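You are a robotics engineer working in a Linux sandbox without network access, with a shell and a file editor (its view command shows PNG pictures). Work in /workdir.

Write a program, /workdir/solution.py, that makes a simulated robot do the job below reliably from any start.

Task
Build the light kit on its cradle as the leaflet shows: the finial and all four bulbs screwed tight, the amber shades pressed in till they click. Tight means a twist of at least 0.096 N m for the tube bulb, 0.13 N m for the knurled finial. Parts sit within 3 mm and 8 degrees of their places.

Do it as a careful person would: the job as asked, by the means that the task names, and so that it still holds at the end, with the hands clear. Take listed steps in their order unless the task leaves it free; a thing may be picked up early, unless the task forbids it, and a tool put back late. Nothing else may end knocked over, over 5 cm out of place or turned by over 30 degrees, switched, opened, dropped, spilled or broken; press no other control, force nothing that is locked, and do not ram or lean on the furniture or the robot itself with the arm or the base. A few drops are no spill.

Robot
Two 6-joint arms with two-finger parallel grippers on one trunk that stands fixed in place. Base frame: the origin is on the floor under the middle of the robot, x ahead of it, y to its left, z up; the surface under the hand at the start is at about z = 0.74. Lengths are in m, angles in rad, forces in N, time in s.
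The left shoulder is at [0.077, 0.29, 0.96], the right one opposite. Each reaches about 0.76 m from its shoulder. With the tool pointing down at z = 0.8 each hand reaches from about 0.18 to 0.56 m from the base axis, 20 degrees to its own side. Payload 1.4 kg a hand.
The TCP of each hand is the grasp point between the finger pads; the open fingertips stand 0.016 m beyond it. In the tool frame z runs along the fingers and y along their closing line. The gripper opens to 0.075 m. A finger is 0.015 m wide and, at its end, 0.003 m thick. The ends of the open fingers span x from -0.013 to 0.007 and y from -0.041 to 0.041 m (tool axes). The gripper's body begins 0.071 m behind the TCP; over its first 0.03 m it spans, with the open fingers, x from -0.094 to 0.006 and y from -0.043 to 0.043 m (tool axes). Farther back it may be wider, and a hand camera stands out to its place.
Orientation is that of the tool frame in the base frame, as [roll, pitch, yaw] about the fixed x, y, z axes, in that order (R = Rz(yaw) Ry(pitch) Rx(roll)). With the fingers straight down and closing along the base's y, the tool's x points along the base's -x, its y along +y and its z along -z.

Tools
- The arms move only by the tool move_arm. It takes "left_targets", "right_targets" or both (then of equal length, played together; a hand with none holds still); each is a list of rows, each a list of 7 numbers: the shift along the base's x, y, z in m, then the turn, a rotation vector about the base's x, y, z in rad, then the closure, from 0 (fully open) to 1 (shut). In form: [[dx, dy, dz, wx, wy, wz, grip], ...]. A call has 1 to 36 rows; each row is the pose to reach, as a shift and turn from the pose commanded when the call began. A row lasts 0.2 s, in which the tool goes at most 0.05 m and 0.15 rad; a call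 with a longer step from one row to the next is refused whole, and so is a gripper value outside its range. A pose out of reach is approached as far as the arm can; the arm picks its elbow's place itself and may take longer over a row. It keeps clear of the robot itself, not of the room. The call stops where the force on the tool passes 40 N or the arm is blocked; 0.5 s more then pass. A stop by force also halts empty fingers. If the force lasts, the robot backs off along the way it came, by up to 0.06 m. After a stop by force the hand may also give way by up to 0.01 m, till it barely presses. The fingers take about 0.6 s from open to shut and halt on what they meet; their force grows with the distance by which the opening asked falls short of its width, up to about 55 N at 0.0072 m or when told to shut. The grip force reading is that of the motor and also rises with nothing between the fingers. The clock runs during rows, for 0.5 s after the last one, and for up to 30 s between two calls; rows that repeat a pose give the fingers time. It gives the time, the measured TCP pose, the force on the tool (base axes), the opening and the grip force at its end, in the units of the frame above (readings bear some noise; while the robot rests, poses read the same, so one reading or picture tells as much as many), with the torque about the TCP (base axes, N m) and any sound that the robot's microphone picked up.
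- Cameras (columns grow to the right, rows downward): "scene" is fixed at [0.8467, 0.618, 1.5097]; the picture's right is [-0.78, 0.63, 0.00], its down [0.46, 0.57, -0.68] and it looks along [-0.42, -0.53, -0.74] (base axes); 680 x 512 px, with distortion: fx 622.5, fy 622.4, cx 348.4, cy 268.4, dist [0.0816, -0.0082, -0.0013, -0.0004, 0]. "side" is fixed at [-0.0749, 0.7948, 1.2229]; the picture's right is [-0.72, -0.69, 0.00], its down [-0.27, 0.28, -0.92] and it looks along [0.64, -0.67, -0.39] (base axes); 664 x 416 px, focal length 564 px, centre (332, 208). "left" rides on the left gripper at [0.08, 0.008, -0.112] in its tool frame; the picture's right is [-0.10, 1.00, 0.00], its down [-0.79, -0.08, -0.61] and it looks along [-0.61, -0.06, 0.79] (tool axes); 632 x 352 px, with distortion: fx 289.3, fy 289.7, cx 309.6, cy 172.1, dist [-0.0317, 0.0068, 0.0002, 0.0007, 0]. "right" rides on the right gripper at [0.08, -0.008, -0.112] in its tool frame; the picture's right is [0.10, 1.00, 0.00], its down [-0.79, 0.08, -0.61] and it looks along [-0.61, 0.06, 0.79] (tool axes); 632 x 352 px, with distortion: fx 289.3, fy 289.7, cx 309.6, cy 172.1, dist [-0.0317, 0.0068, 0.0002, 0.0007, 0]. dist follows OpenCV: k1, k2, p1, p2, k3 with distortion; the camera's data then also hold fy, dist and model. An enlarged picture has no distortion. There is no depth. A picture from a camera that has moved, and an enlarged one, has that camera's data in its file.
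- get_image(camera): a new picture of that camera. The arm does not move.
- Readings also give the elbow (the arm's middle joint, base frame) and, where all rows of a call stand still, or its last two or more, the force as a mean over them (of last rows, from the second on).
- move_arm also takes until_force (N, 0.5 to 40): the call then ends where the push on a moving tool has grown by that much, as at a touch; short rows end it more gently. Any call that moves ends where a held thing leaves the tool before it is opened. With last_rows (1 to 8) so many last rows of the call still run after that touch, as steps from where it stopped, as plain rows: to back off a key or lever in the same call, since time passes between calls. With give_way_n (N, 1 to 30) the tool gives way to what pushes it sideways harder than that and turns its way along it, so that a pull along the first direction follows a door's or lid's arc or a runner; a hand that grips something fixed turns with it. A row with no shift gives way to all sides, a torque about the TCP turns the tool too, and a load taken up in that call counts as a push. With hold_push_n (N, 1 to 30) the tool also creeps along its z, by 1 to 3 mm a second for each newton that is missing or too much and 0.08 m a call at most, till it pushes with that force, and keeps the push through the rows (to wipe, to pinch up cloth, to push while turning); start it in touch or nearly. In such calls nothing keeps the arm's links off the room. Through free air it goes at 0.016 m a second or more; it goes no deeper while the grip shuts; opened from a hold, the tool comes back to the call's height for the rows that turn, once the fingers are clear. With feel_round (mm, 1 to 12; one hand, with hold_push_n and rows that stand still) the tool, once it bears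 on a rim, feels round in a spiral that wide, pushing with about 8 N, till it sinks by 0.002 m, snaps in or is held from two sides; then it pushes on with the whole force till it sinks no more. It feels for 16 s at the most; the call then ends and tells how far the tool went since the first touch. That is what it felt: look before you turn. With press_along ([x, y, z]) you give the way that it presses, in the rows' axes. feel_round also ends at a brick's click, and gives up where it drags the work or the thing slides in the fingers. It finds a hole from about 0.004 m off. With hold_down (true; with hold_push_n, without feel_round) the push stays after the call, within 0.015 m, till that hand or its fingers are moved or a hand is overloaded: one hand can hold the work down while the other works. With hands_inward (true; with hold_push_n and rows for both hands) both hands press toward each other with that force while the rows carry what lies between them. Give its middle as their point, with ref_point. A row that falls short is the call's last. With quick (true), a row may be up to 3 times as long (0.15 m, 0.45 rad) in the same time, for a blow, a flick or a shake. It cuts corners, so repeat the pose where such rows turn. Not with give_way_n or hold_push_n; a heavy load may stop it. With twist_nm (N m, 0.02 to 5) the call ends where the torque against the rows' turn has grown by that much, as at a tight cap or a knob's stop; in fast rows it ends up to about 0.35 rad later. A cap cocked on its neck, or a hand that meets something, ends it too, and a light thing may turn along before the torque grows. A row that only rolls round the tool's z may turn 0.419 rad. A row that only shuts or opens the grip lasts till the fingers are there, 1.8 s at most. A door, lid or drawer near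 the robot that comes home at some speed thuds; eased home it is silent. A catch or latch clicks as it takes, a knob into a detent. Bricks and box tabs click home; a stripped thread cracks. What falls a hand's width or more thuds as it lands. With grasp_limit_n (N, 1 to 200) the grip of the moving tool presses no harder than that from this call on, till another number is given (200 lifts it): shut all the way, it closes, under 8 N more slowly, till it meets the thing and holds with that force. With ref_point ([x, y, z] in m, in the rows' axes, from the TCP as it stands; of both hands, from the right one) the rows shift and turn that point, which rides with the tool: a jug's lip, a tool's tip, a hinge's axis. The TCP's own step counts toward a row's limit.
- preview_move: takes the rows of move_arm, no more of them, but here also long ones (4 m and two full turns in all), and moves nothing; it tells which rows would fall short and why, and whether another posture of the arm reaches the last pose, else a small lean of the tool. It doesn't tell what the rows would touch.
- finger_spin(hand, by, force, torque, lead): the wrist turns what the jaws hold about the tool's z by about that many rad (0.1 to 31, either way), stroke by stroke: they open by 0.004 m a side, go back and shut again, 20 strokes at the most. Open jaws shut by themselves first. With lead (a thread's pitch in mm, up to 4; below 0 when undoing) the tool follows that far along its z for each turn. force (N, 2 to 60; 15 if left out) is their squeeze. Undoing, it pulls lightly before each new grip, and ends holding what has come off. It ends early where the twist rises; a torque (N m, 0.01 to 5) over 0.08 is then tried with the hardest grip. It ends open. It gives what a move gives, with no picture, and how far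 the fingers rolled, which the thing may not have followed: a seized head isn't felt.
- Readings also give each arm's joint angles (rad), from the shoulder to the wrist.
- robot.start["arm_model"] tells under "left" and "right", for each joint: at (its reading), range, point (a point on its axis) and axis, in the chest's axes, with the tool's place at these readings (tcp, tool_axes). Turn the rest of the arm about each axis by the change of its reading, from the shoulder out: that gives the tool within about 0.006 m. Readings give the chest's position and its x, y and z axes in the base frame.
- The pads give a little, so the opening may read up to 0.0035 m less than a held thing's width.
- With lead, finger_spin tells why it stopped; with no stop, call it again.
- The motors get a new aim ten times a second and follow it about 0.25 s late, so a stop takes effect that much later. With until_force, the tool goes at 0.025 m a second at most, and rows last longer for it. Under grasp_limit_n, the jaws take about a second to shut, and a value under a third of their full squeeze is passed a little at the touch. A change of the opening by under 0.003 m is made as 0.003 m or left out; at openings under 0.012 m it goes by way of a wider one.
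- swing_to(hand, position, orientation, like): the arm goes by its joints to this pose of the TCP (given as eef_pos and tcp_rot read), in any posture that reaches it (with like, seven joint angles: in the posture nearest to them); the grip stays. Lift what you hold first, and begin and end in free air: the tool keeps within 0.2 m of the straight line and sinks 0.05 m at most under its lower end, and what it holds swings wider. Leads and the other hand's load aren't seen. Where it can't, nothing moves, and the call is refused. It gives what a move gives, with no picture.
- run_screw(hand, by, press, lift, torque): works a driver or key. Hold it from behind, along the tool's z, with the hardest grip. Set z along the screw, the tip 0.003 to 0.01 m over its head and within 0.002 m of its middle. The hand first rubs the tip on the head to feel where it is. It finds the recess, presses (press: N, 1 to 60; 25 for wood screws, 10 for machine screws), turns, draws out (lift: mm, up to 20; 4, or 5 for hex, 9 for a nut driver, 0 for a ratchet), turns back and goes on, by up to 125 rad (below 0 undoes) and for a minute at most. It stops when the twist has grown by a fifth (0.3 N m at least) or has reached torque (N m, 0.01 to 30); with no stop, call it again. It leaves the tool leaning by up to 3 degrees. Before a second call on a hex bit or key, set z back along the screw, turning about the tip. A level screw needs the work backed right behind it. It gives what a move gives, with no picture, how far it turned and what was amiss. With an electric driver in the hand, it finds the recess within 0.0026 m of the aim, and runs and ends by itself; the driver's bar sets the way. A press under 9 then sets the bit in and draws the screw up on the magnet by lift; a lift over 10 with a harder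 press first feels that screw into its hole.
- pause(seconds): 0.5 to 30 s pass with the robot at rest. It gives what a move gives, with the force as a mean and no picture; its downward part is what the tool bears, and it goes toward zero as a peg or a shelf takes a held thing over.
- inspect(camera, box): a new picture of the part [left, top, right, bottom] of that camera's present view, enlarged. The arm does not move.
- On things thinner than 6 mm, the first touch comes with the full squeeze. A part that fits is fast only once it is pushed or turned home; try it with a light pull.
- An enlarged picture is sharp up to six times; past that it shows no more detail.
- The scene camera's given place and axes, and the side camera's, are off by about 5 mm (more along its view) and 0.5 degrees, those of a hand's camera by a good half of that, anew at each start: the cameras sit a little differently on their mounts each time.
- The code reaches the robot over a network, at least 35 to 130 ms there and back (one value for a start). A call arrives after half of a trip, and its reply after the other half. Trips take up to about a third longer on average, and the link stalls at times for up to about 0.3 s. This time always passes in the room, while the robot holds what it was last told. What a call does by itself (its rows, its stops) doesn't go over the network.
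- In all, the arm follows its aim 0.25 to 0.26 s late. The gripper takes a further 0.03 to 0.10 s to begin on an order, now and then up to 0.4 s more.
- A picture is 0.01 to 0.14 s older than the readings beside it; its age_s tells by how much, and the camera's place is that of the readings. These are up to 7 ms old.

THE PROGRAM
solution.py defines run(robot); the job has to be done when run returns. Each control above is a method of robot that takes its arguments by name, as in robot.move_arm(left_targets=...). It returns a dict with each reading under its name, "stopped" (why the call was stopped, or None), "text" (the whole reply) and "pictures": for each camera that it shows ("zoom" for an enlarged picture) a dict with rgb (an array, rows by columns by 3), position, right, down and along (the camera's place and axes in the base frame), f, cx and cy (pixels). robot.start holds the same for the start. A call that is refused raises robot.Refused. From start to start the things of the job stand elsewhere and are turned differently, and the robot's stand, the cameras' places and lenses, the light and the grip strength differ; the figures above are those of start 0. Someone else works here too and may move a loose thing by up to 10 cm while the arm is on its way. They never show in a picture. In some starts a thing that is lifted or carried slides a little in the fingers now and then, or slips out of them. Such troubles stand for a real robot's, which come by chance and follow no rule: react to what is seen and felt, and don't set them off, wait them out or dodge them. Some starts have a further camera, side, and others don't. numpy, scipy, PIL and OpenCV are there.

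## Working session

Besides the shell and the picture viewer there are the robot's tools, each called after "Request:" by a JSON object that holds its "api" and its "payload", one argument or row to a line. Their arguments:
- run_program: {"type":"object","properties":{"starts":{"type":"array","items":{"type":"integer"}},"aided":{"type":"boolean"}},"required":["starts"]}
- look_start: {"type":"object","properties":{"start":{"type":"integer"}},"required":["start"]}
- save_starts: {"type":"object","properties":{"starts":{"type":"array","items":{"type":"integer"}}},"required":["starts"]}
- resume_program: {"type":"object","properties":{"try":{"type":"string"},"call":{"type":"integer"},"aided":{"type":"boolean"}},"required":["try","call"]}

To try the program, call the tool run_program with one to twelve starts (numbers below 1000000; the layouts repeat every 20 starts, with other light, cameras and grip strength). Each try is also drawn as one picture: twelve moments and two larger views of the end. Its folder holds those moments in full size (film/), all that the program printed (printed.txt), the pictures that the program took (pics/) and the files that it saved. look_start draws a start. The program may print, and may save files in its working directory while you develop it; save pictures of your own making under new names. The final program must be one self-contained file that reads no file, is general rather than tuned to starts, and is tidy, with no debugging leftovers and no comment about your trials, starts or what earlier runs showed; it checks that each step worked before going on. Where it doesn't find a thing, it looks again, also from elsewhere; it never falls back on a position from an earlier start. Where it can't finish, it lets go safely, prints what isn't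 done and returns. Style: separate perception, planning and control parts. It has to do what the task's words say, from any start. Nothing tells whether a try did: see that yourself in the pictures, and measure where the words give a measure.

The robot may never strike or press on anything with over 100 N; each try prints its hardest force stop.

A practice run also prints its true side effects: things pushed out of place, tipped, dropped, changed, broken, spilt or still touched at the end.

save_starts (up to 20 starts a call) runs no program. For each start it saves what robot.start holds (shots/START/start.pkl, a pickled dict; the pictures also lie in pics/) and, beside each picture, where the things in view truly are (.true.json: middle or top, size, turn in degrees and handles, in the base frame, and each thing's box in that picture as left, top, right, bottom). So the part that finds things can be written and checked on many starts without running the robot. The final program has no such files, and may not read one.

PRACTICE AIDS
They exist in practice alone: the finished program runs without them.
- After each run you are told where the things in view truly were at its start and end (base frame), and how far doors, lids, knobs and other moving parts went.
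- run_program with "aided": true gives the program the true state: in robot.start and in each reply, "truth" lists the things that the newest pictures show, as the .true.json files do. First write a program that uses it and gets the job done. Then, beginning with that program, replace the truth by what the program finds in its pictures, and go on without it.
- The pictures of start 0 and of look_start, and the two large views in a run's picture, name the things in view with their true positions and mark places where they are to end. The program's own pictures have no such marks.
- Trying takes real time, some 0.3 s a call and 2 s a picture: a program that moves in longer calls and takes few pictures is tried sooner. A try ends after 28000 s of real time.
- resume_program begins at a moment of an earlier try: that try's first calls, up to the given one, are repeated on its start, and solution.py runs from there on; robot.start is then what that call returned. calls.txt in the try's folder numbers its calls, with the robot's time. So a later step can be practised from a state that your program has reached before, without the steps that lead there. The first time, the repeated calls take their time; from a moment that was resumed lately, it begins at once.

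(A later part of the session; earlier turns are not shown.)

```bash
cd /workdir; cat dev/s7_job.py; cat dev/s1_base.py
```

```text
# ============================================================================
# The job
# ============================================================================


class Job:
    """Takes the steps of the leaflet one by one, checks each, and mends what goes wrong."""
    ATTEMPTS = 7
    PARKING = dict(left=(0.27, 0.48, 1.02), right=(0.27, -0.42, 1.02))     # in the base frame
    SURVEY = np.array([(x, y, 0) for x in (-0.1, 0.03) for y in (0, 0.22, -0.22)])

    def __init__(self, robot):
        self.robot, self.scene = robot, Scene(robot)
        self.hands = {name: Hand(robot, self.scene, name) for name in self.scene.arms}
        self.hand = None            # the one at work
        self.calibrated = []
        self.todo = leaflet()
        self.setbacks = 0           # at the present place
        self.way_back = None        # how to put the carried part back where it was taken

    # ---- getting to know the scene

    def park(self, hand):
        hand.travel(self.scene.base.pose @ pose(hand_axes(0, 0), self.PARKING[hand.name]))

    def use(self, arm):
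        """Puts an arm to work, and the other one out of its way."""
        if self.hand is not self.hands[arm.name]:
            self.hand = self.hands[arm.name]
            self.park(next(hand for hand in self.hands.values() if hand is not self.hand))
        if self.scene.things and arm not in self.calibrated:
            self.calibrate(arm)

    def calibrate(self, arm):
        """Learns how an arm, its fingers and its camera differ from their readings."""
        views = [viewpoint(arm, np.zeros(3), swing) for swing in (0, 0.6, -0.6)]
        for index, view in enumerate(view for view in views if view is not None):
            self.hand.travel(view)
            self.scene.look(arm, self.scene.things[0])
            for width in (0.022, 0.045, 0.075) * (index == 0):
                self.hand.open(width)
                self.scene.look_at_fingers(arm)
        self.calibrated.append(arm)
        DEV.say('mount', gap(arm.given_mount, arm.camera.local) * 1000)  # DEV

    def watch(self, spot, swing=0.0):
        """Brings a hand's camera over a spot; tells whether one gets there."""
        for arm in sorted(self.scene.arms.values(), key=lambda a: not self.hand or a is not self.hand.arm):
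            if viewpoint(arm, spot, swing) is not None:
                self.use(arm)
                self.hand.travel(viewpoint(arm, spot, swing))
                return True
        return False

    def find_kit(self):
        for swing, side in itertools.product((0, 0.5), (0.15, -0.15, 0.45, -0.45)):
            if self.watch(np.array([0, side, 0]), swing) and self.scene.find_kit(self.hand.arm):
                return
        raise Setback("the kit isn't to be seen")

    def find_parts(self, place):
        """Looks round till all parts are accounted for; one that went missing may also have fallen onto a place."""
        lost = self.scene.lost
        hints = [Solid(place.kind, place.at(height)) for height in (place.rest, *place.entries)
                 if any(norm((spot - place.foot)[:2]) < 0.03 for spot in lost)]
        for swing, spot in itertools.product((0, 0.6, -0.6), [*lost, *self.SURVEY]):
            if self.scene.missing() and self.watch(spot, swing):
                self.scene.discover(self.hand.arm, bool(lost or swing), hints)
        self.scene.lost = []
        DEV.missing(self)  # DEV

    # ---- bringing a part to its place

    def check_sight(self, part, look):
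        """Looks at a part; fails if it isn't there."""
        if not look(self.hand.arm, part):
            DEV.tell('unseen', part)  # DEV
            self.scene.forget(part)
            raise Setback(f"the {part.kind} isn't where it should be")
        DEV.tell('seen', part)  # DEV

    def grip(self, part, plan, look):
        """Closes the fingers round a part; `look` finds it anew and tells whether it is there."""
        hand, above = self.hand, plan.hold.rise(part.pose)

        def grasp(rise):
            return shifted(plan.hold.tool(part.pose, plan.take_spin), UP * rise)

        hand.set_opening(open_width(part.kind))
        hand.travel(grasp(above))
        self.check_sight(part, look)
        if self.scene.lost and not self.setbacks:
            raise Setback("a part has been moved")
        hand.settle(grasp(above), 3 * MM, 6 * MM)
        hand.glide(grasp(7 * MM), until_force=8)
        self.check_sight(part, look)
        DEV.say('line', gap(hand.pose, grasp(7 * MM)) * 1000)  # DEV
        if norm(gap(hand.pose, grasp(7 * MM))[:3]) > 12 * MM:
            raise Setback(f"the {hand.name} hand is off its line")
        hand.settle(grasp(0), 1.5 * MM, 1.5 * MM)
        hand.squeeze(part.kind)

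    def take(self, part, plan):
        """Picks a part up, and checks that it hasn't slid in the fingers."""
        hand = self.hand
        self.grip(part, plan, self.scene.look_at_loose)
        self.way_back = spare_place(part.kind, part.pose), plan.hold, plan.take_spin
        self.scene.attach(hand.arm, part, plan.hold.height)
        hand.part = part
        hand.glide(shifted(hand.pose, UP * 40 * MM))
        DEV.lifted(self)  # DEV
        self.scene.look_at_held(hand.arm, part)
        DEV.tell('held', part)  # DEV
        if norm(carry(part.local, UP * plan.hold.height) - UP * plan.hold.setback) > 7 * MM:
            raise Setback(f"the {part.kind} slid in the fingers")

    def insert(self, place, hold, spin):
        """Carries the part over a place and lowers it there, looking before each narrow passage.

        Its distance from the camera is what is least sure, so further tries aim a little nearer or farther.
        """
        hand, part = self.hand, self.hand.part
        outward = unit(hold.tool(place.home, spin)[:3, 0] * (-1, -1, 0))

        def at(height, aim=0.0):
            return hold.carrying(part, shifted(place.at(height), outward * aim), spin)

        hand.travel(at(place.entries[0] + 30 * MM))
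        for entry, floor in zip(place.entries, [*place.entries[1:] + 15 * MM, place.rest]):
            for aim in np.array([0, -1.5, 0, -3, 1.5]) * MM:
                for rise, sideways in ((10 * MM, 2 * MM), (5 * MM, 0.9 * MM)):
                    self.scene.look_at_held(hand.arm, part)
                    hand.settle(at(entry + rise, aim), sideways, 3 * MM)
                DEV.tell('over', part)  # DEV
                hand.lower(at(floor - 6 * MM, aim))
                DEV.tell('down', part)  # DEV
                if abs(part.foot[2] - floor) < 3.5 * MM or floor > part.foot[2] > place.rest:
                    break
                hand.glide(at(entry + 10 * MM))
            else:
                raise Setback(f"the {part.kind} doesn't go down onto the {place.name}")

    def release(self, place):
        """Lets go of the carried part, backs off, and checks that it sits at a place, or looks where it has toppled."""
        hand, part, on_kit = self.hand, self.hand.part, place in self.todo
        hand.open(open_width(part.kind))
        part.put(place.at(place.rest), spread((0.5, 0.5, 1.5) if on_kit else (2, 2, 0.3), 0.5))
        hand.glide(shifted(hand.pose, UP * 25 * MM))
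        if part.shape.flat and not part.upright:
            self.scene.forget(part)
            return self.find_parts(self.todo[0])
        self.check_sight(part, self.scene.look_at_mounted if on_kit else self.scene.look_at_loose)
        if part.foot[2] > place.rest + 2.5 * MM:
            raise Setback(f"the {part.kind} sits too high")

    def supply(self, place):
        """Brings a loose part to its place, if need be by way of spots where it is turned or changes hands."""
        for _ in range(4):
            found = plan_supply(self.scene, place, self.hand.arm, 3 * MM) or plan_supply(self.scene, place, self.hand.arm, MM)
            if not found:
                for part in self.scene.loose(place.kind):
                    self.scene.forget(part)
                raise Setback(f"no {place.kind} is within reach")
            part, goal, plan = found
            DEV.plan(part, goal, plan)  # DEV
            self.use(plan.arm)
            self.take(part, plan)
            screwed = goal is place and place.kind in THREADS
            self.insert(goal, plan.hold, plan.sweep[1] if screwed else plan.put_spin)
            if screwed:
                self.hand.turn_screw(place, plan.sweep[0], push=2)
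            self.release(goal)
            if goal is place:
                place.part, part.mounted = part, True
                return
        raise Setback(f"the {place.kind} didn't get to its place")

    # ---- making it fast

    def regrip(self, place):
        """Grips the part at a place in the way that is best for working on it; gives that plan."""
        plan = plan_work(self.scene, place, self.hand.arm, 3 * MM) or plan_work(self.scene, place, self.hand.arm, MM)
        if not plan:
            raise Setback(f"the {place.name} is out of reach")
        DEV.plan(place.part, place, plan)  # DEV
        self.use(plan.arm)
        self.grip(place.part, plan, self.scene.look_at_mounted)
        return plan

    def screw_down(self, place):
        """Turns a threaded part, stroke by stroke, till it is both down and tight.

        The joints' friction shows in the twist, so it has to be far over what is tight once, or well over it twice.
        """
        plan, part = self.regrip(place), place.part
        hand, (pitch, tight) = self.hand, THREADS[place.kind]

        def grasp(spin):
            return plan.hold.tool(pose(p=part.foot), spin)

        turns, proof = 2 + 1.5 * (part.foot[2] - place.foot[2]) / pitch, 0
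        for _ in range(2 + int(2 * np.pi * turns / np.ptp(plan.sweep))):
            twist = hand.tighten(place, plan.sweep[0]) if hand.turn_screw(place, plan.sweep[0]) else 0
            DEV.say('stroke', (plan.sweep[1] - yaw_of(hand.pose)) // DEG, 'twist %.2f %.2f' % (hand.twist, twist), 'w %.1f' % (hand.arm.opening * 1000), end=' ')  # DEV
            hand.open(open_width(part.kind))
            part.put(place.at(part.foot[2]), spread((0.2, 0.2, 1.5), 0.3))
            hand.follow(grasp(np.linspace(yaw_of(hand.pose), plan.sweep[1], 3 + int(np.ptp(plan.sweep) / 0.13))[1:]))
            self.scene.look(hand.arm, part)
            print('z %.1f sup %.2f' % (part.foot[2] * 1000, part.support))  # DEV
            proof = (twist > tight + 0.1) * (proof + 1 + (twist > tight + 0.2))
            if proof >= 2 and part.foot[2] < place.foot[2] + min(0.6 * proof, 2.6) * MM:
                return
            hand.settle(grasp(plan.sweep[1]), 1.5 * MM, 2 * MM)
            hand.squeeze(part.kind)
        raise Setback(f"the {place.name} doesn't get tight")

    def press_home(self, place):
        """Presses a shade into its cup, harder each time, till it clicks."""
        self.regrip(place)
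        hand, clicked = self.hand, False
        for force in (24, 30, 36):
            hand.press(force)
            clicked = "snap" in hand.heard or "click" in hand.heard
            if clicked:
                break
        hand.open(open_width(place.kind))
        hand.glide(shifted(hand.pose, UP * 25 * MM))
        self.scene.look_at_mounted(hand.arm, place.part)
        DEV.tell('pressed', place.part)  # DEV
        if not clicked:
            raise Setback(f"the {place.name} doesn't click")

    # ---- the whole

    def recover(self):
        """Gets the hand empty and clear after a setback."""
        hand, way_back, self.way_back = self.hand, self.way_back, None
        if hand.part and hand.holds(hand.part.kind):
            if way_back:
                self.insert(*way_back)
                self.release(way_back[0])
                return
            hand.lower(shifted(hand.pose, -UP * hand.part.shape.lowest(hand.part.pose)))
        if hand.part:
            self.scene.forget(hand.part)
        hand.open(min(max(hand.arm.opening + 2 * FINGER_ROOM, 0.03), 0.075) if hand.closure == 1 else hand.arm.opening)
        hand.glide(shifted(hand.pose, UP * 40 * MM))

    def fill(self, place):
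        if not self.scene.things:
            self.find_kit()
        supplied = place.part in self.scene.things
        if self.scene.lost or not (supplied or self.scene.loose(place.kind)):
            self.find_parts(place)
        if place not in self.todo: raise Setback('skipped')  # DEV
        if not supplied:
            self.supply(place)
        if place.kind in THREADS:
            self.screw_down(place)
        elif place.kind == "shade":
            self.press_home(place)

    def attempt(self, step, *arguments):
        """Takes a step; tells whether it went well."""
        try:
            step(*arguments)
            return True
        except (Setback, self.robot.Refused) as trouble:
            print("Setback:", trouble)
            return False

    def work(self):
        while self.todo and self.setbacks < self.ATTEMPTS:
            if self.attempt(self.fill, self.todo[0]):
                print("Done:", self.todo.pop(0).name)
                self.setbacks = 0
                DEV.save(self)  # DEV
                if DEV.enough(self): return  # DEV
            else:
                self.setbacks += 1
                DEV.setback(self)  # DEV
                self.scene.belief.loosen(self.scene.base.slot, spread((1, 1, 0), (0, 0, 0.2)))  # the board may have slid
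                any(self.attempt(self.recover) for _ in range(3))
        for hand in self.hands.values():
            self.attempt(self.park, hand)
        print("Not done: " + ", ".join(place.name for place in self.todo) if self.todo else "The light kit is built.")


def run(robot):
    return DEV.run(robot)  # DEV
    Job(robot).work()
"""Builds the four-lamp light kit on its cradle.

Order of the leaflet: centre cap, neck, finial, shade cups, sleeves, bulbs, shades.

The file has these parts: geometry, models of the things, perception, planning,
control, and the job itself. Lengths are in m and angles in rad, unless a name
or a docstring says mm or degrees. A pose is a 4 x 4 matrix.
"""
import functools
import itertools
from dataclasses import dataclass

import cv2
import numpy as np
from scipy.linalg import block_diag
from scipy.spatial import ConvexHull
from scipy.spatial.transform import Rotation

# ============================================================================
# Geometry
# ============================================================================

MM = 0.001
DEG = np.pi / 180
UP = np.array([0.0, 0.0, 1.0])


def norm(v):
    return np.linalg.norm(v, axis=-1)


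def unit(v):
    return v / np.maximum(norm(v), 1e-12)[..., None]


def turn(rotvec):
    return Rotation.from_rotvec(rotvec).as_matrix()


def rotvec(R):
    return Rotation.from_matrix(R).as_rotvec()


def pose(R=np.eye(3), p=(0, 0, 0)):
    T = np.zeros(np.broadcast_shapes(np.shape(R)[:-2], np.shape(p)[:-1]) + (4, 4))
    T[..., :3, :3], T[..., :3, 3], T[..., 3, 3] = R, p, 1
    return T


def inv(T):
    return pose(T[:3, :3].T, -T[:3, :3].T @ T[:3, 3])


def carry(T, points):
    """The points as pose T places them; a stack of poses gives a stack of results."""
    points = np.asarray(points)
    origin = T[..., :3, 3] if points.ndim == 1 else T[..., None, :3, 3]
    return points @ np.swapaxes(T[..., :3, :3], -1, -2) + origin


def shifted(T, by):
    return pose(T[..., :3, :3], T[..., :3, 3] + by)


def moved(T, twist):
    """T shifted by twist[:3] and turned about its own origin by twist[3:]."""
    return pose(turn(twist[3:]) @ T[:3, :3], T[:3, 3] + twist[:3])


def gap(A, B):
    """The twist that takes pose A to pose B."""
    return np.r_[B[:3, 3] - A[:3, 3], rotvec(B[:3, :3] @ A[:3, :3].T)]


def hinge(point, by):
    """The motion that turns about a point by a rotation vector."""
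    R = turn(by)
    return pose(R, point - R @ point)


def between(a, b):
    """The shortest rotation vector that takes direction a to direction b."""
    axis = np.cross(a, b)
    return unit(axis) * np.arctan2(norm(axis), a @ b)


def angle_about(axis, a, b):
    """The angle by which direction a has to turn about an axis to face like b."""
    return np.arctan2((axis * np.cross(a, b)).sum(-1), (a * b).sum(-1) - (a * axis).sum(-1) * (b * axis).sum(-1))


def tilt_of(T):
    return np.arccos(np.clip(T[..., 2, 2], -1, 1))


def twist_map(R, origin):
    """Turns a twist about `origin`, given in the axes R, into one about the world's origin."""
    return np.block([[R, np.cross(origin, R.T).T], [np.zeros((3, 3)), R]])


def nearest_rotation(M):
    u, _, vt = np.linalg.svd(M)
    return u @ vt


def hand_axes(yaw, lean):
    """Tool axes with a level closing line; the fingers lean from straight down toward yaw."""
    return turn(np.multiply.outer(yaw, UP)) @ turn([0, -lean, 0]) @ np.diag([-1.0, 1.0, -1.0])
```

```bash
cd /workdir; cat dev/s4_belief.py
```

```text
# ============================================================================
# Perception: what the program believes about the kit, the parts and the arms
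# ============================================================================
# All poses from here on are in the kit's frame, in which the board's top is z = 0.


def spread(shift_mm, turn_degrees):
    """Standard deviations of a pose; each argument is one number or three."""
    return np.r_[np.broadcast_to(shift_mm, 3) * MM, np.broadcast_to(turn_degrees, 3) * DEG]


class Belief:
    """The joint covariance of small corrections to a set of frames."""

    def __init__(self):
        self.frames, self.cov = [], np.zeros((0, 0))

    def enrol(self, frame, sigma):
        self.frames.append(frame)
        self.cov = block_diag(self.cov, np.diag(np.square(sigma)))
        return np.arange(len(self.cov) - len(sigma), len(self.cov))

    def fade(self, slot, sigma, kept=0.0):
        """Forgets all but the share `kept` of what is known about some corrections."""
        self.cov[slot] *= kept
        self.cov[:, slot] *= kept
        self.loosen(slot, sigma * np.sqrt(1 - kept ** 2))

    def loosen(self, slot, sigma):
        self.cov[slot, slot] += np.square(sigma)

    def refresh(self):
        for frame in self.frames:
            frame.refresh()

    def correct(self, step):
        for frame in self.frames:
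            frame.correct(step[frame.slot])
            frame.refresh()


class Frame:
    """An uncertain pose within a parent frame; its corrections turn it about the point `pivot`."""

    def __init__(self, belief, parent, local, sigma, pivot=(0, 0, 0)):
        self.belief, self.parent, self.local, self.pivot = belief, parent, local, pivot
        self.slot = belief.enrol(self, sigma)
        self.refresh()

    @property
    def above(self):
        return np.eye(4) if self.parent is None else self.parent.pose

    def refresh(self):
        self.pose = self.above @ self.local

    def correct(self, step):
        self.local = shifted(hinge(carry(self.local, self.pivot), step[3:]) @ self.local, step[:3])

    def own_twists(self):
        return twist_map(self.above[:3, :3], carry(self.pose, self.pivot))

    def twists(self):
        """How the frame moves with each of the belief's corrections."""
        result = np.zeros((6, len(self.belief.cov))) if self.parent is None else self.parent.twists()
        result[:, self.slot] = self.own_twists()
        return result

    def put(self, at, sigma, parent=None, pivot=(0, 0, 0)):
        """Starts afresh from the pose `at`."""
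        self.parent, self.pivot = parent, pivot
        self.local = inv(self.above) @ at
        self.belief.fade(self.slot, sigma)
        self.belief.refresh()


class Thing(Frame, Solid):
    """A solid whose pose is estimated. `support` is the share of its outline that the last look confirmed."""

    def __init__(self, belief, kind, at, sigma):
        Solid.__init__(self, kind, at)
        Frame.__init__(self, belief, None, at, sigma)
        self.support, self.mounted = np.nan, False


class BoardFrame(Frame, Board):
    """The board, which may lie a little off its usual place under the kit."""


class Joints(Frame):
    """The tool's pose as the motors read it, corrected for each joint's offset, sag, play and drift."""
    PLAY = 0.004
    DRIFT = np.array([1.0, 1.0, 1.0, 2.0, 2.0, 2.0]) * 0.001
    SAG = np.array([0, 0, 0, 0.012, 0.025, 0])

    def __init__(self, belief, parent, linkage):
        self.linkage, self.angles, self.slack = linkage, linkage.rest, np.zeros(6)
        self.reading, self.terms = linkage.home, np.zeros((4, 6))
        self.terms[1] = self.SAG
        self.factors = np.array([np.ones(6), linkage.loads(self.angles), self.slack, np.ones(6)])
        sigma = np.r_[np.full(6, 0.025), 0.002 + self.SAG / 2, np.full(6, 0.002), self.DRIFT]
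        super().__init__(belief, parent, linkage.home, sigma)

    @property
    def errors(self):
        return (self.factors * self.terms).sum(0)

    def read(self, angles, reading):
        travel, self.angles, self.reading = angles - self.angles, angles, reading
        self.slack = np.clip(self.slack + 2 * travel / self.PLAY, -1, 1)
        self.factors[1:3] = self.linkage.loads(angles), self.slack
        kept = 0.97 * np.exp(-np.abs(travel).sum())
        self.terms[3] *= kept
        self.belief.fade(self.slot[-6:], self.DRIFT, kept)
        self.belief.refresh()

    def refresh(self):
        true, self.points, self.axes = self.linkage.forward(self.angles + self.errors)
        self.local = true @ inv(self.linkage.forward(self.angles)[0]) @ self.reading
        super().refresh()

    def correct(self, step):
        self.terms += step.reshape(4, 6)

    def own_twists(self):
        screws = twist_map(self.above[:3, :3], self.above[:3, 3]) @ np.c_[np.cross(self.points, self.axes), self.axes].T
        return np.hstack([screws * factor for factor in self.factors])


def read_tool(reply, name):
    return pose(Rotation.from_euler("xyz", reply[name + "_tcp_rot"]).as_matrix(), reply[name + "_eef_pos"])


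class Arm:
    """Where an arm's fingers and its camera truly are."""

    def __init__(self, belief, base, name, start):
        chest = pose(nearest_rotation(np.array(start["chest axes"]).T), start["chest position"])
        self.name, self.linkage = name, Linkage(start["arm_model"][name], chest)
        self.given_mount = inv(read_tool(start, name)) @ View(start["pictures"][name]).pose
        self.foot = Frame(belief, base, np.eye(4), spread(5, 0.9), self.linkage.points[0])
        self.joints = Joints(belief, self.foot, self.linkage)
        self.tool = Frame(belief, self.joints, np.eye(4), spread(3, 2.5))
        self.camera = Frame(belief, self.tool, self.given_mount, spread(4, 0.3))
        self.read(start)

    def read(self, reply):
        self.opening = reply[self.name + "_grip_width"]
        self.joints.read(np.array(reply[self.name + "_joint angles"])[Linkage.JOINTS], read_tool(reply, self.name))

    def read_view(self, view):
        self.joints.read(self.joints.angles, view.pose @ inv(self.given_mount))

    def lose_faith(self):
        """Becomes less sure of what has been learnt about the arm's joints."""
        self.foot.belief.loosen(self.foot.slot, spread(2, 0.3))
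        self.foot.belief.loosen(self.joints.slot, np.outer([0.005, 0, 0, 0.015], [1, 1, 1, 2, 2, 2]).ravel())

    @property
    def shoulder(self):
        return carry(self.foot.pose, self.linkage.points[0])

    def angles_for(self, tools):
        """The joint readings at a stack of true tool poses, leaving out sag; and the elbow's bend."""
        angles, bend = self.linkage.inverse(inv(self.foot.pose) @ tools @ inv(self.tool.local))
        return angles - self.joints.terms[0], bend - self.joints.terms[0, 2]

    def commands_for(self, tools, forces):
        """The poses to command so that the soft arm stands at true tool poses while forces act on the tool."""
        offsets, sag = self.joints.terms[:2]
        commands = []
        for tool, force, angles in zip(tools, forces, self.angles_for(tools)[0]):
            give = sag * self.linkage.loads(angles) + \
                (sag + 1 / Linkage.STIFFNESS) * self.linkage.torques(angles, force @ self.foot.pose[:3, :3])
            error = self.linkage.forward(angles + offsets)[0] @ inv(self.linkage.forward(angles - give)[0])
            commands.append(inv(self.foot.pose @ error) @ tool @ inv(self.tool.local))
        return commands


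@dataclass
class Sight:
    """A view, the frame of its camera, some bodies, and a function that predicts their outline in it."""
    view: View
    camera: Frame
    bodies: list
    predict: callable


def match_outline(sight, cov, narrowing):
    """Finds the edges near one sight's outline.

    Gives, for each body seen: the body, its twists against the camera, the information
    matrix and vector about that twist, and how well each of its points was confirmed.
    """
    view = sight.view
    view.pose = sight.camera.pose
    outline = sight.predict(view)
    if not len(outline):
        return []
    pull = view.pull(outline.points, outline.normals)
    lever, f = np.c_[pull, np.cross(outline.points, pull)], view.f[0]
    twists = {k: sight.bodies[k].twists() - sight.camera.twists() for k in np.unique(outline.owner)}
    doubt = np.zeros(len(outline))
    for k, twist in twists.items():
        own = outline.owner == k
        doubt[own] = np.sqrt(((lever[own] @ (twist @ cov @ twist.T)) * lever[own]).sum(1))
    tolerance = 1 + 0.2 * MM * norm(pull)
    reach = np.maximum(np.minimum(3 * doubt, 0.048 * f) * narrowing, 2 * tolerance)
    offset, weight = find_edges(view, outline, np.minimum(reach, 16))
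    confirmed = np.minimum(2 * weight, 1) * (np.abs(offset) < reach / 2)
    weight = 0.4 * weight * (reach <= 16) / (1 + (4 * offset / reach) ** 2)
    matches = []
    for k, twist in twists.items():
        own = outline.owner == k
        weighted = lever[own].T * weight[own] * np.clip(5 * confirmed[own].mean() - 0.75, 0, 1)
        middle = outline.points[own].mean(0)
        misfit = twist_map(np.eye(3), middle) @ np.c_[np.diag(spread(0.12, 0.2)), np.r_[0.003 * (middle - view.eye), 0, 0, 0]]
        soften = np.linalg.inv(np.eye(6) + weighted @ lever[own] @ misfit @ misfit.T)
        matches.append((sight.bodies[k], twist, soften @ weighted @ lever[own], soften @ weighted @ offset[own],
                        confirmed[own]))
    return matches


def fit(belief, sights, rounds=8):
    """Corrects the belief till the outlines lie on the pictures' edges; tells how well each body was confirmed."""
    prior, total = np.linalg.inv(belief.cov), np.zeros(len(belief.cov))
    for narrowing in np.geomspace(1, 0.1, rounds):
        information, vector, confirmed = prior.copy(), -prior @ total, {}
        for sight in sights:
            for body, twist, matrix, pull, marks in match_outline(sight, belief.cov, narrowing):
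                used = np.flatnonzero(twist.any(0))
                information[np.ix_(used, used)] += twist[:, used].T @ matrix @ twist[:, used]
                vector += twist.T @ pull
                confirmed[body] = np.r_[confirmed.get(body, []), marks]
        step = np.linalg.solve(information, vector)
        belief.correct(step)
        total += step
    cov = np.linalg.inv(information)
    belief.cov = (cov + cov.T) / 2
    return confirmed


def snap(belief, sight, lose_faith):
    """Where the outline's place in the picture is too uncertain for `fit`, moves it as a whole onto the best edges.

    The sight's first body stands for all of them. Calls `lose_faith` first if they lie much farther off than expected.
    """
    view = sight.view
    view.pose = sight.camera.pose
    outline = sight.predict(view)
    if len(outline) < 15:
        return
    point = outline.points[norm(outline.pixels - outline.pixels.mean(0)).argmin()]
    pull = view.pull(np.array([point, point]), np.eye(2))
    lever = np.c_[pull, np.cross(point, pull)] @ (sight.bodies[0].twists() - sight.camera.twists())
    doubt = lever @ belief.cov @ lever.T
    shift = best_shift(view, outline, doubt)
    DEV.snapped(shift, doubt)  # DEV
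    if shift @ np.linalg.solve(doubt + 4 * np.eye(2), shift) > 9:
        lose_faith()
        doubt = lever @ belief.cov @ lever.T
    if np.trace(doubt) > 3 ** 2:
        belief.correct(belief.cov @ lever.T @ np.linalg.solve(doubt + np.eye(2), shift))


KIT = [("body", 0 * UP), ("stud", 0 * UP)] + [("socket", spot) for spot in SOCKET_SPOTS]


class Scene:
    """The kit, its parts and the two arms, kept up to date from readings and pictures."""
    FIXED = spread(0.05, 0.05)
    AHEAD = np.array([0.5, 0, 0.74 - TABLE])    # the frame's origin in the base frame, till the kit is found

    def __init__(self, robot):
        self.robot, self.belief = robot, Belief()
        self.base = Frame(self.belief, None, pose(p=-self.AHEAD), self.FIXED)
        self.arms = {name: Arm(self.belief, self.base, name, robot.start) for name in ("left", "right")}
        self.board = BoardFrame(self.belief, None, np.eye(4), spread((0.5, 0.5, 0.05), (0.02, 0.02, 0.1)))
        self.things = []
        self.lost = []      # spots near which a part went missing

    def add(self, kind, at, sigma):
        self.things.append(Thing(self.belief, kind, at, sigma))
        return self.things[-1]

    def forget(self, part):
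        if part in self.things:
            self.things.remove(part)
            self.lost += [part.middle * (1, 1, 0)] * (part.kind in PARTS)

    def loose(self, kind):
        return [thing for thing in self.things if thing.kind == kind and not thing.mounted]

    def attach(self, arm, part, height):
        """Lets a part ride with the fingers, which have centred it at some height above its foot."""
        local, pivot = inv(arm.tool.pose) @ part.pose, UP * height
        local = hinge(carry(local, pivot), between(local[:3, 2], unit(local[:3, 2] * (1, 0, 1)))) @ local
        local = shifted(local, -carry(local, pivot) * (0, 1, 0))
        part.put(arm.tool.pose @ local, spread((0.7, 0.4, 0.7), (0.4, 1.5, 0.4)), arm.tool, pivot)

    def without(self, part):
        return [thing for thing in self.things if thing is not part]

    def missing(self):
        """The kinds of which not all parts are accounted for."""
        return [kind for kind, count in PARTS.items() if sum(thing.kind == kind for thing in self.things) < count]

    def read(self, reply):
        for arm in self.arms.values():
            arm.read(reply)

    def hidden(self, view, points):
        return np.any([hand_cover(arm.tool.pose, arm.opening)(view, points) for arm in self.arms.values()], 0)

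    def picture(self, arm, box=None):
        reply = self.robot.get_image(camera=arm.name) if box is None else \
            self.robot.inspect(camera=arm.name, box=[int(side) for side in box])
        view = View(next(iter(reply["pictures"].values())))
        view.call = self.robot.calls  # DEV
        arm.read_view(view)
        view.pose = arm.camera.pose
        return view

    def close_up(self, arm, view, points):
        """An enlarged picture of the part of `view` that shows some points."""
        pixels = view.project(points)
        half = np.clip((np.ptp(pixels, axis=0) / view.size).max() * 0.7, 0.1, 0.5) * view.size
        middle = np.clip((pixels.min(0) + pixels.max(0)) / 2, half, view.size - half)
        return self.picture(arm, np.r_[middle - half, middle + half])

    def sight(self, arm, view, bodies):
        return Sight(view, arm.camera, bodies,
                     lambda seen: predict_outline(seen, bodies, self.things, self.board, self.hidden))

    def rate(self, view, solid, motions, others, slack=0.5 * MM):
        """How well a view shows a solid, up to 1, after each of a stack of motions; about 0.08 is mere chance."""
        blur = max(1.5, slack * view.f[0] / norm(solid.middle - view.eye))
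        strides = np.round((carry(motions, solid.middle) - solid.middle) / (9 * MM)) * 9 * MM
        hits, points = np.zeros((2, len(motions)))
        for stride in np.unique(strides, axis=0):
            own, near = (strides == stride).all(1), Solid(solid.kind, shifted(solid.pose, stride))
            outline = predict_outline(view, [near], others + [near], self.board, self.hidden, spacing=4.0)
            hits[own], points[own] = sharpness(view, outline, motions[own] @ pose(p=-stride), blur, solid.shape.clear)
        return 0.08 + (hits - 0.08 * points) / (points.max() + 10)

    def track(self, view, part, motions):
        """Moves a part by the one of some motions after which the view shows it clearly better, if there is one."""
        if self.in_view(view, part, self.without(part)) < 0.1:
            return
        travel = norm(carry(motions, part.points) - part.points).mean(1)
        scores = self.rate(view, part, motions, self.without(part)) - travel - 0.3 * norm(rotvec(motions[:, :3, :3]))
        DEV.sought(part, scores, travel < 1.5 * MM, motions)  # DEV
        if scores.max() > scores[travel < 1.5 * MM].max() + 0.03:
            part.put(motions[scores.argmax()] @ part.pose, spread(1.2, 1.5), part.parent, part.pivot)

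    def align(self, arm, views, part=None):
        """Fits everything to some views that were taken from one place."""
        sights = [self.sight(arm, view, [self.board] + self.things) for view in views]
        confirmed = fit(self.belief, sights)
        for thing in self.things:
            marks = confirmed.get(thing, [])
            thing.support = np.mean(marks) if len(marks) >= 15 else np.nan
        DEV.looked(self, arm, sights, confirmed, part)  # DEV
        for view in views:
            view.pose = arm.camera.pose

    def in_view(self, view, solid, others):
        """The share of a solid's outline that a view can show."""
        whole = predict_outline(view, [solid], [solid], self.board, margin=-2000)
        return len(predict_outline(view, [solid], others + [solid], self.board, self.hidden)) / max(len(whole), 1)

    def look(self, arm, part=None, motions=None):
        """Fits everything to a new picture, and to an enlarged one of a part, which may have made one of `motions`."""
        views = [self.picture(arm)]
        standing = [thing for thing in self.things if not thing.parent]
        snap(self.belief, self.sight(arm, views[0], [self.board] + standing), arm.lose_faith)
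        views[0].pose = arm.camera.pose
        if motions is not None:
            self.track(views[0], part, motions)
        if part is not None:
            views.append(self.close_up(arm, views[0], part.points))
        self.align(arm, views, part)
        return views[0]

    def audit(self, arm, view):
        """Forgets the loose things that the last look didn't confirm and an enlarged picture doesn't show either."""
        for thing in [t for t in self.things if t.support < 0.15 and not (t.mounted or t.parent)]:
            if self.in_view(view, thing, self.without(thing)) > 0.6:
                seen = self.close_up(arm, view, thing.points)
                score = self.rate(seen, thing, shifts_within(3 * MM, 0.5 * MM), self.without(thing)).max()
                DEV.say('audit', thing.kind, thing.foot * 1000, 'sup %.2f score %.2f' % (thing.support, score))  # DEV
                if score < 0.14:
                    self.forget(thing)

    def look_at_loose(self, arm, part):
        """Looks at a loose part, which may have been nudged; tells whether it is there."""
        self.belief.loosen(part.slot, spread((0.5, 0.5, 0.1), 0.1 if part.upright else 1))
        self.audit(arm, self.look(arm, part, shifts_within(8 * MM, MM)))
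        return part in self.things and not part.support < 0.2

    def look_at_mounted(self, arm, part):
        """Looks at a part on the kit, which may sit higher or lower than thought; tells whether it is there."""
        self.belief.loosen(part.slot, spread((0.1, 0.1, 0.5), 0.1))
        self.look(arm, part, pose(p=np.outer(np.arange(-8, 30, 0.5) * MM, UP)))
        return not part.support < 0.2

    def look_at_held(self, arm, part):
        """Looks at a part between the fingers, which may have slid or tipped there."""
        tool = arm.tool.pose
        self.belief.loosen(part.slot, spread((0.4, 0.1, 0.4), (0.1, 0.6, 0.1)))
        self.look(arm, part, np.array([hinge(tool[:3, 3], tool[:3, 1] * tilt * DEG) @ pose(p=-UP * slide * MM)
                                       for tilt in range(-18, 19, 2) for slide in range(-6, 33)]))

    def look_at_fingers(self, arm):
        """Finds out more about where the hand's camera sits against its fingers."""
        view = self.picture(arm)
        tips = carry(arm.tool.pose, np.array([(0, -45, 16), (0, 45, 16), (-35, 0, -24)]) * MM)
        sights = [Sight(seen, arm.camera, [arm.tool], lambda v: finger_outline(v, arm.tool.pose, arm.opening))
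                  for seen in (view, self.close_up(arm, view, tips))]
        fit(self.belief, sights)

    def find_kit(self, arm):
        """Looks for the kit and, if it is in view, makes its frame that of the scene."""
        view = self.picture(arm)
        mask = open_parts(view, [], self.hidden)
        bodies, scores = scan(view, mask, mask, "body", [np.eye(4)], ((-0.25, -0.6), (0.3, 0.6)), lambda spots: 0)
        best, kit, shifts = 0, None, shifts_within(30 * MM, 3 * MM)
        for yaw in np.arange(-45, 45, 3) * DEG:
            guess = bodies[scores.argmax()] @ pose(turn(yaw * UP))
            solids = [Solid(kind, guess @ pose(p=spot)) for kind, spot in KIT]
            fits = likeness(view, predict_outline(view, solids, solids, Board(guess), spacing=6.0), shifts, 2.5, mask)
            if fits.max() > best:
                best, kit = fits.max(), shifts[fits.argmax()] @ guess
        DEV.say('kit', scores.max(), best, kit[:3, 3] + self.AHEAD, rotvec(kit[:3, :3]) / DEG)  # DEV
        if best < 0.15:
            return False
        self.base.put(inv(kit) @ self.base.pose, spread((25, 25, 8), (0.3, 0.3, 4)), pivot=kit[:3, 3] + self.AHEAD)
        kit_things = [self.add(kind, pose(p=spot), self.FIXED) for kind, spot in KIT]
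        for thing in kit_things:
            thing.mounted = True
        self.look(arm)
        self.look(arm, kit_things[0])
        if np.nanmean([0] + [thing.support for thing in kit_things]) > 0.3:
            return True
        self.things = []
        self.base.put(pose(p=-self.AHEAD), self.FIXED)
        return False

    @staticmethod
    def has_room(spot, radius, solids):
        """Whether a circle on the ground is free of the lower parts of some solids."""
        for solid in solids:
            rings = carry(solid.pose, np.outer(np.linspace(0, solid.shape.height, 5), UP))
            if (norm((rings - spot)[:, :2]) < radius + solid.shape.radius)[rings[:, 2] < 0.035].any():
                return False
        return True

    def refine(self, view, guesses, fallen):
        """The solid that a view shows best near some guesses, and how well its outline is seen.

        One that has `fallen` may lean on something.
        """
        patch, stay = Patch(view, self.board, open_parts(view, self.things, self.hidden)), np.eye(4)[None]

        def edges(solid, motions, size):
            return self.rate(view, solid, motions, self.things, 2 * MM * size)

        def judged(solid, handicap=0.0):
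            outline = predict_outline(view, [solid], self.things + [solid], self.board, self.hidden)
            blur = max(1.5, MM * view.f[0] / norm(solid.middle - view.eye))
            score = edges(solid, stay, 0.2)[0] + likeness(view, outline, stay, blur)[0]
            DEV.say('   lean' if handicap else '   rival', solid.kind, (solid.foot * 1000).round(), solid.axis, '%.2f %.2f' % (score, patch.share(solid, stay)[0]))  # DEV
            return score + patch.share(solid, stay)[0] - handicap, score, solid

        def leaning(solid):
            level = solid.shape.lowest(solid.pose)
            solid = climb(solid, level, spread(4, 12), (1, 0.8, 0.6, 0.4), lambda s, motions, _: patch.share(s, motions))
            return climb(solid, level, spread(2.5, 5), (1, 0.7, 0.4, 0.2),
                         lambda s, motions, size: edges(s, motions, size) + patch.share(s, motions))

        results = [judged(climb(guess, guess.shape.lowest(guess.pose), spread((2.5, 2.5, 0), (0, 0, 6)),
                                (1, 0.6, 0.3, 0.15), edges)) for guess in guesses]
        results += [judged(leaning(result[2]), 0.1) for result in sorted(results, key=lambda r: -r[0])[:2 * fallen]]
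        return max(results, key=lambda result: result[0])[:0:-1]

    def confirm(self, arm, view, guesses, fallen):
        """Takes an enlarged picture of some rival guesses; if it bears one out, adds that part to the scene."""
        seen = self.close_up(arm, view, np.vstack([guess.points for guess in guesses]))
        guess, score = self.refine(seen, guesses, fallen)
        if score < 0.38:
            return False
        known, stand, spot = list(self.things), None, guess.middle * (1, 1, 0)
        if guess.kind in STANDS and not fallen and self.has_room(spot, 0, self.loose(STANDS[guess.kind])):
            stand = self.add(STANDS[guess.kind], pose(p=spot), spread((3, 3, 0.1), 0.1))
        part = self.add(guess.kind, guess.pose, self.FIXED)
        if guess.axis[2] > np.cos(2 * DEG):
            part.put(pose(p=spot + UP * guess.shape.lowest(guess.pose)), spread((3, 3, 0.5), 0.1))
        else:
            part.put(guess.pose, spread((3, 3, 1.5), 4), pivot=UP * guess.shape.height / 2)
        self.align(arm, [seen], part)
        DEV.tell('   fitted', part)  # DEV
        if stand:
            stand.put(pose(p=part.foot * (1, 1, 0)), spread((1, 1, 0.1), 0.1))
        if not part.support > 0.45:
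            self.things = known
        return part in self.things

    def discover(self, arm, fallen, hints):
        """Adds the missing parts that the camera sees: on the ground, where they may have `fallen`, or as some hints."""
        view = self.look(arm)
        self.audit(arm, view)
        for hint in hints:
            if hint.kind in self.missing() and self.rate(view, hint, shifts_within(2 * MM, MM), self.things).max() > 0.14:
                self.confirm(arm, view, [hint], fallen)
        mask = open_parts(view, self.things, self.hidden)
        strange, region = strange_parts(view, self.board, mask), GROUND if fallen else (BOARD.min(0), BOARD.max(0))
        guesses = Guesses({kind: scan(view, mask, strange, kind, rest_poses(kind, fallen), region, self.board.level)
                           for kind in self.missing()})
        refuted = 0
        while refuted < 6 and (rivals := guesses.rivals(view, self.missing())):
            obstacles = [thing for thing in self.things if thing.kind not in STANDS.values()]
            possible = [guess for guess in rivals if self.has_room(guess.middle, 0.3 * guess.shape.radius, obstacles)
                        and self.in_view(view, guess, self.things) > (0.4 if fallen else 0.6)]
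            DEV.say('rivals', len(rivals), len(possible), '%.2f' % guesses.scores.max())  # DEV
            if possible and possible[0] is rivals[0] and self.confirm(arm, view, possible, fallen):
                guesses.explain(view, open_parts(view, self.things[-1:], self.hidden))
                guesses.drop(self.things[-1])
            else:
                refuted += rivals[0] in possible
                for guess in possible if rivals[0] in possible else rivals[:1]:
                    guesses.drop(guess)
```

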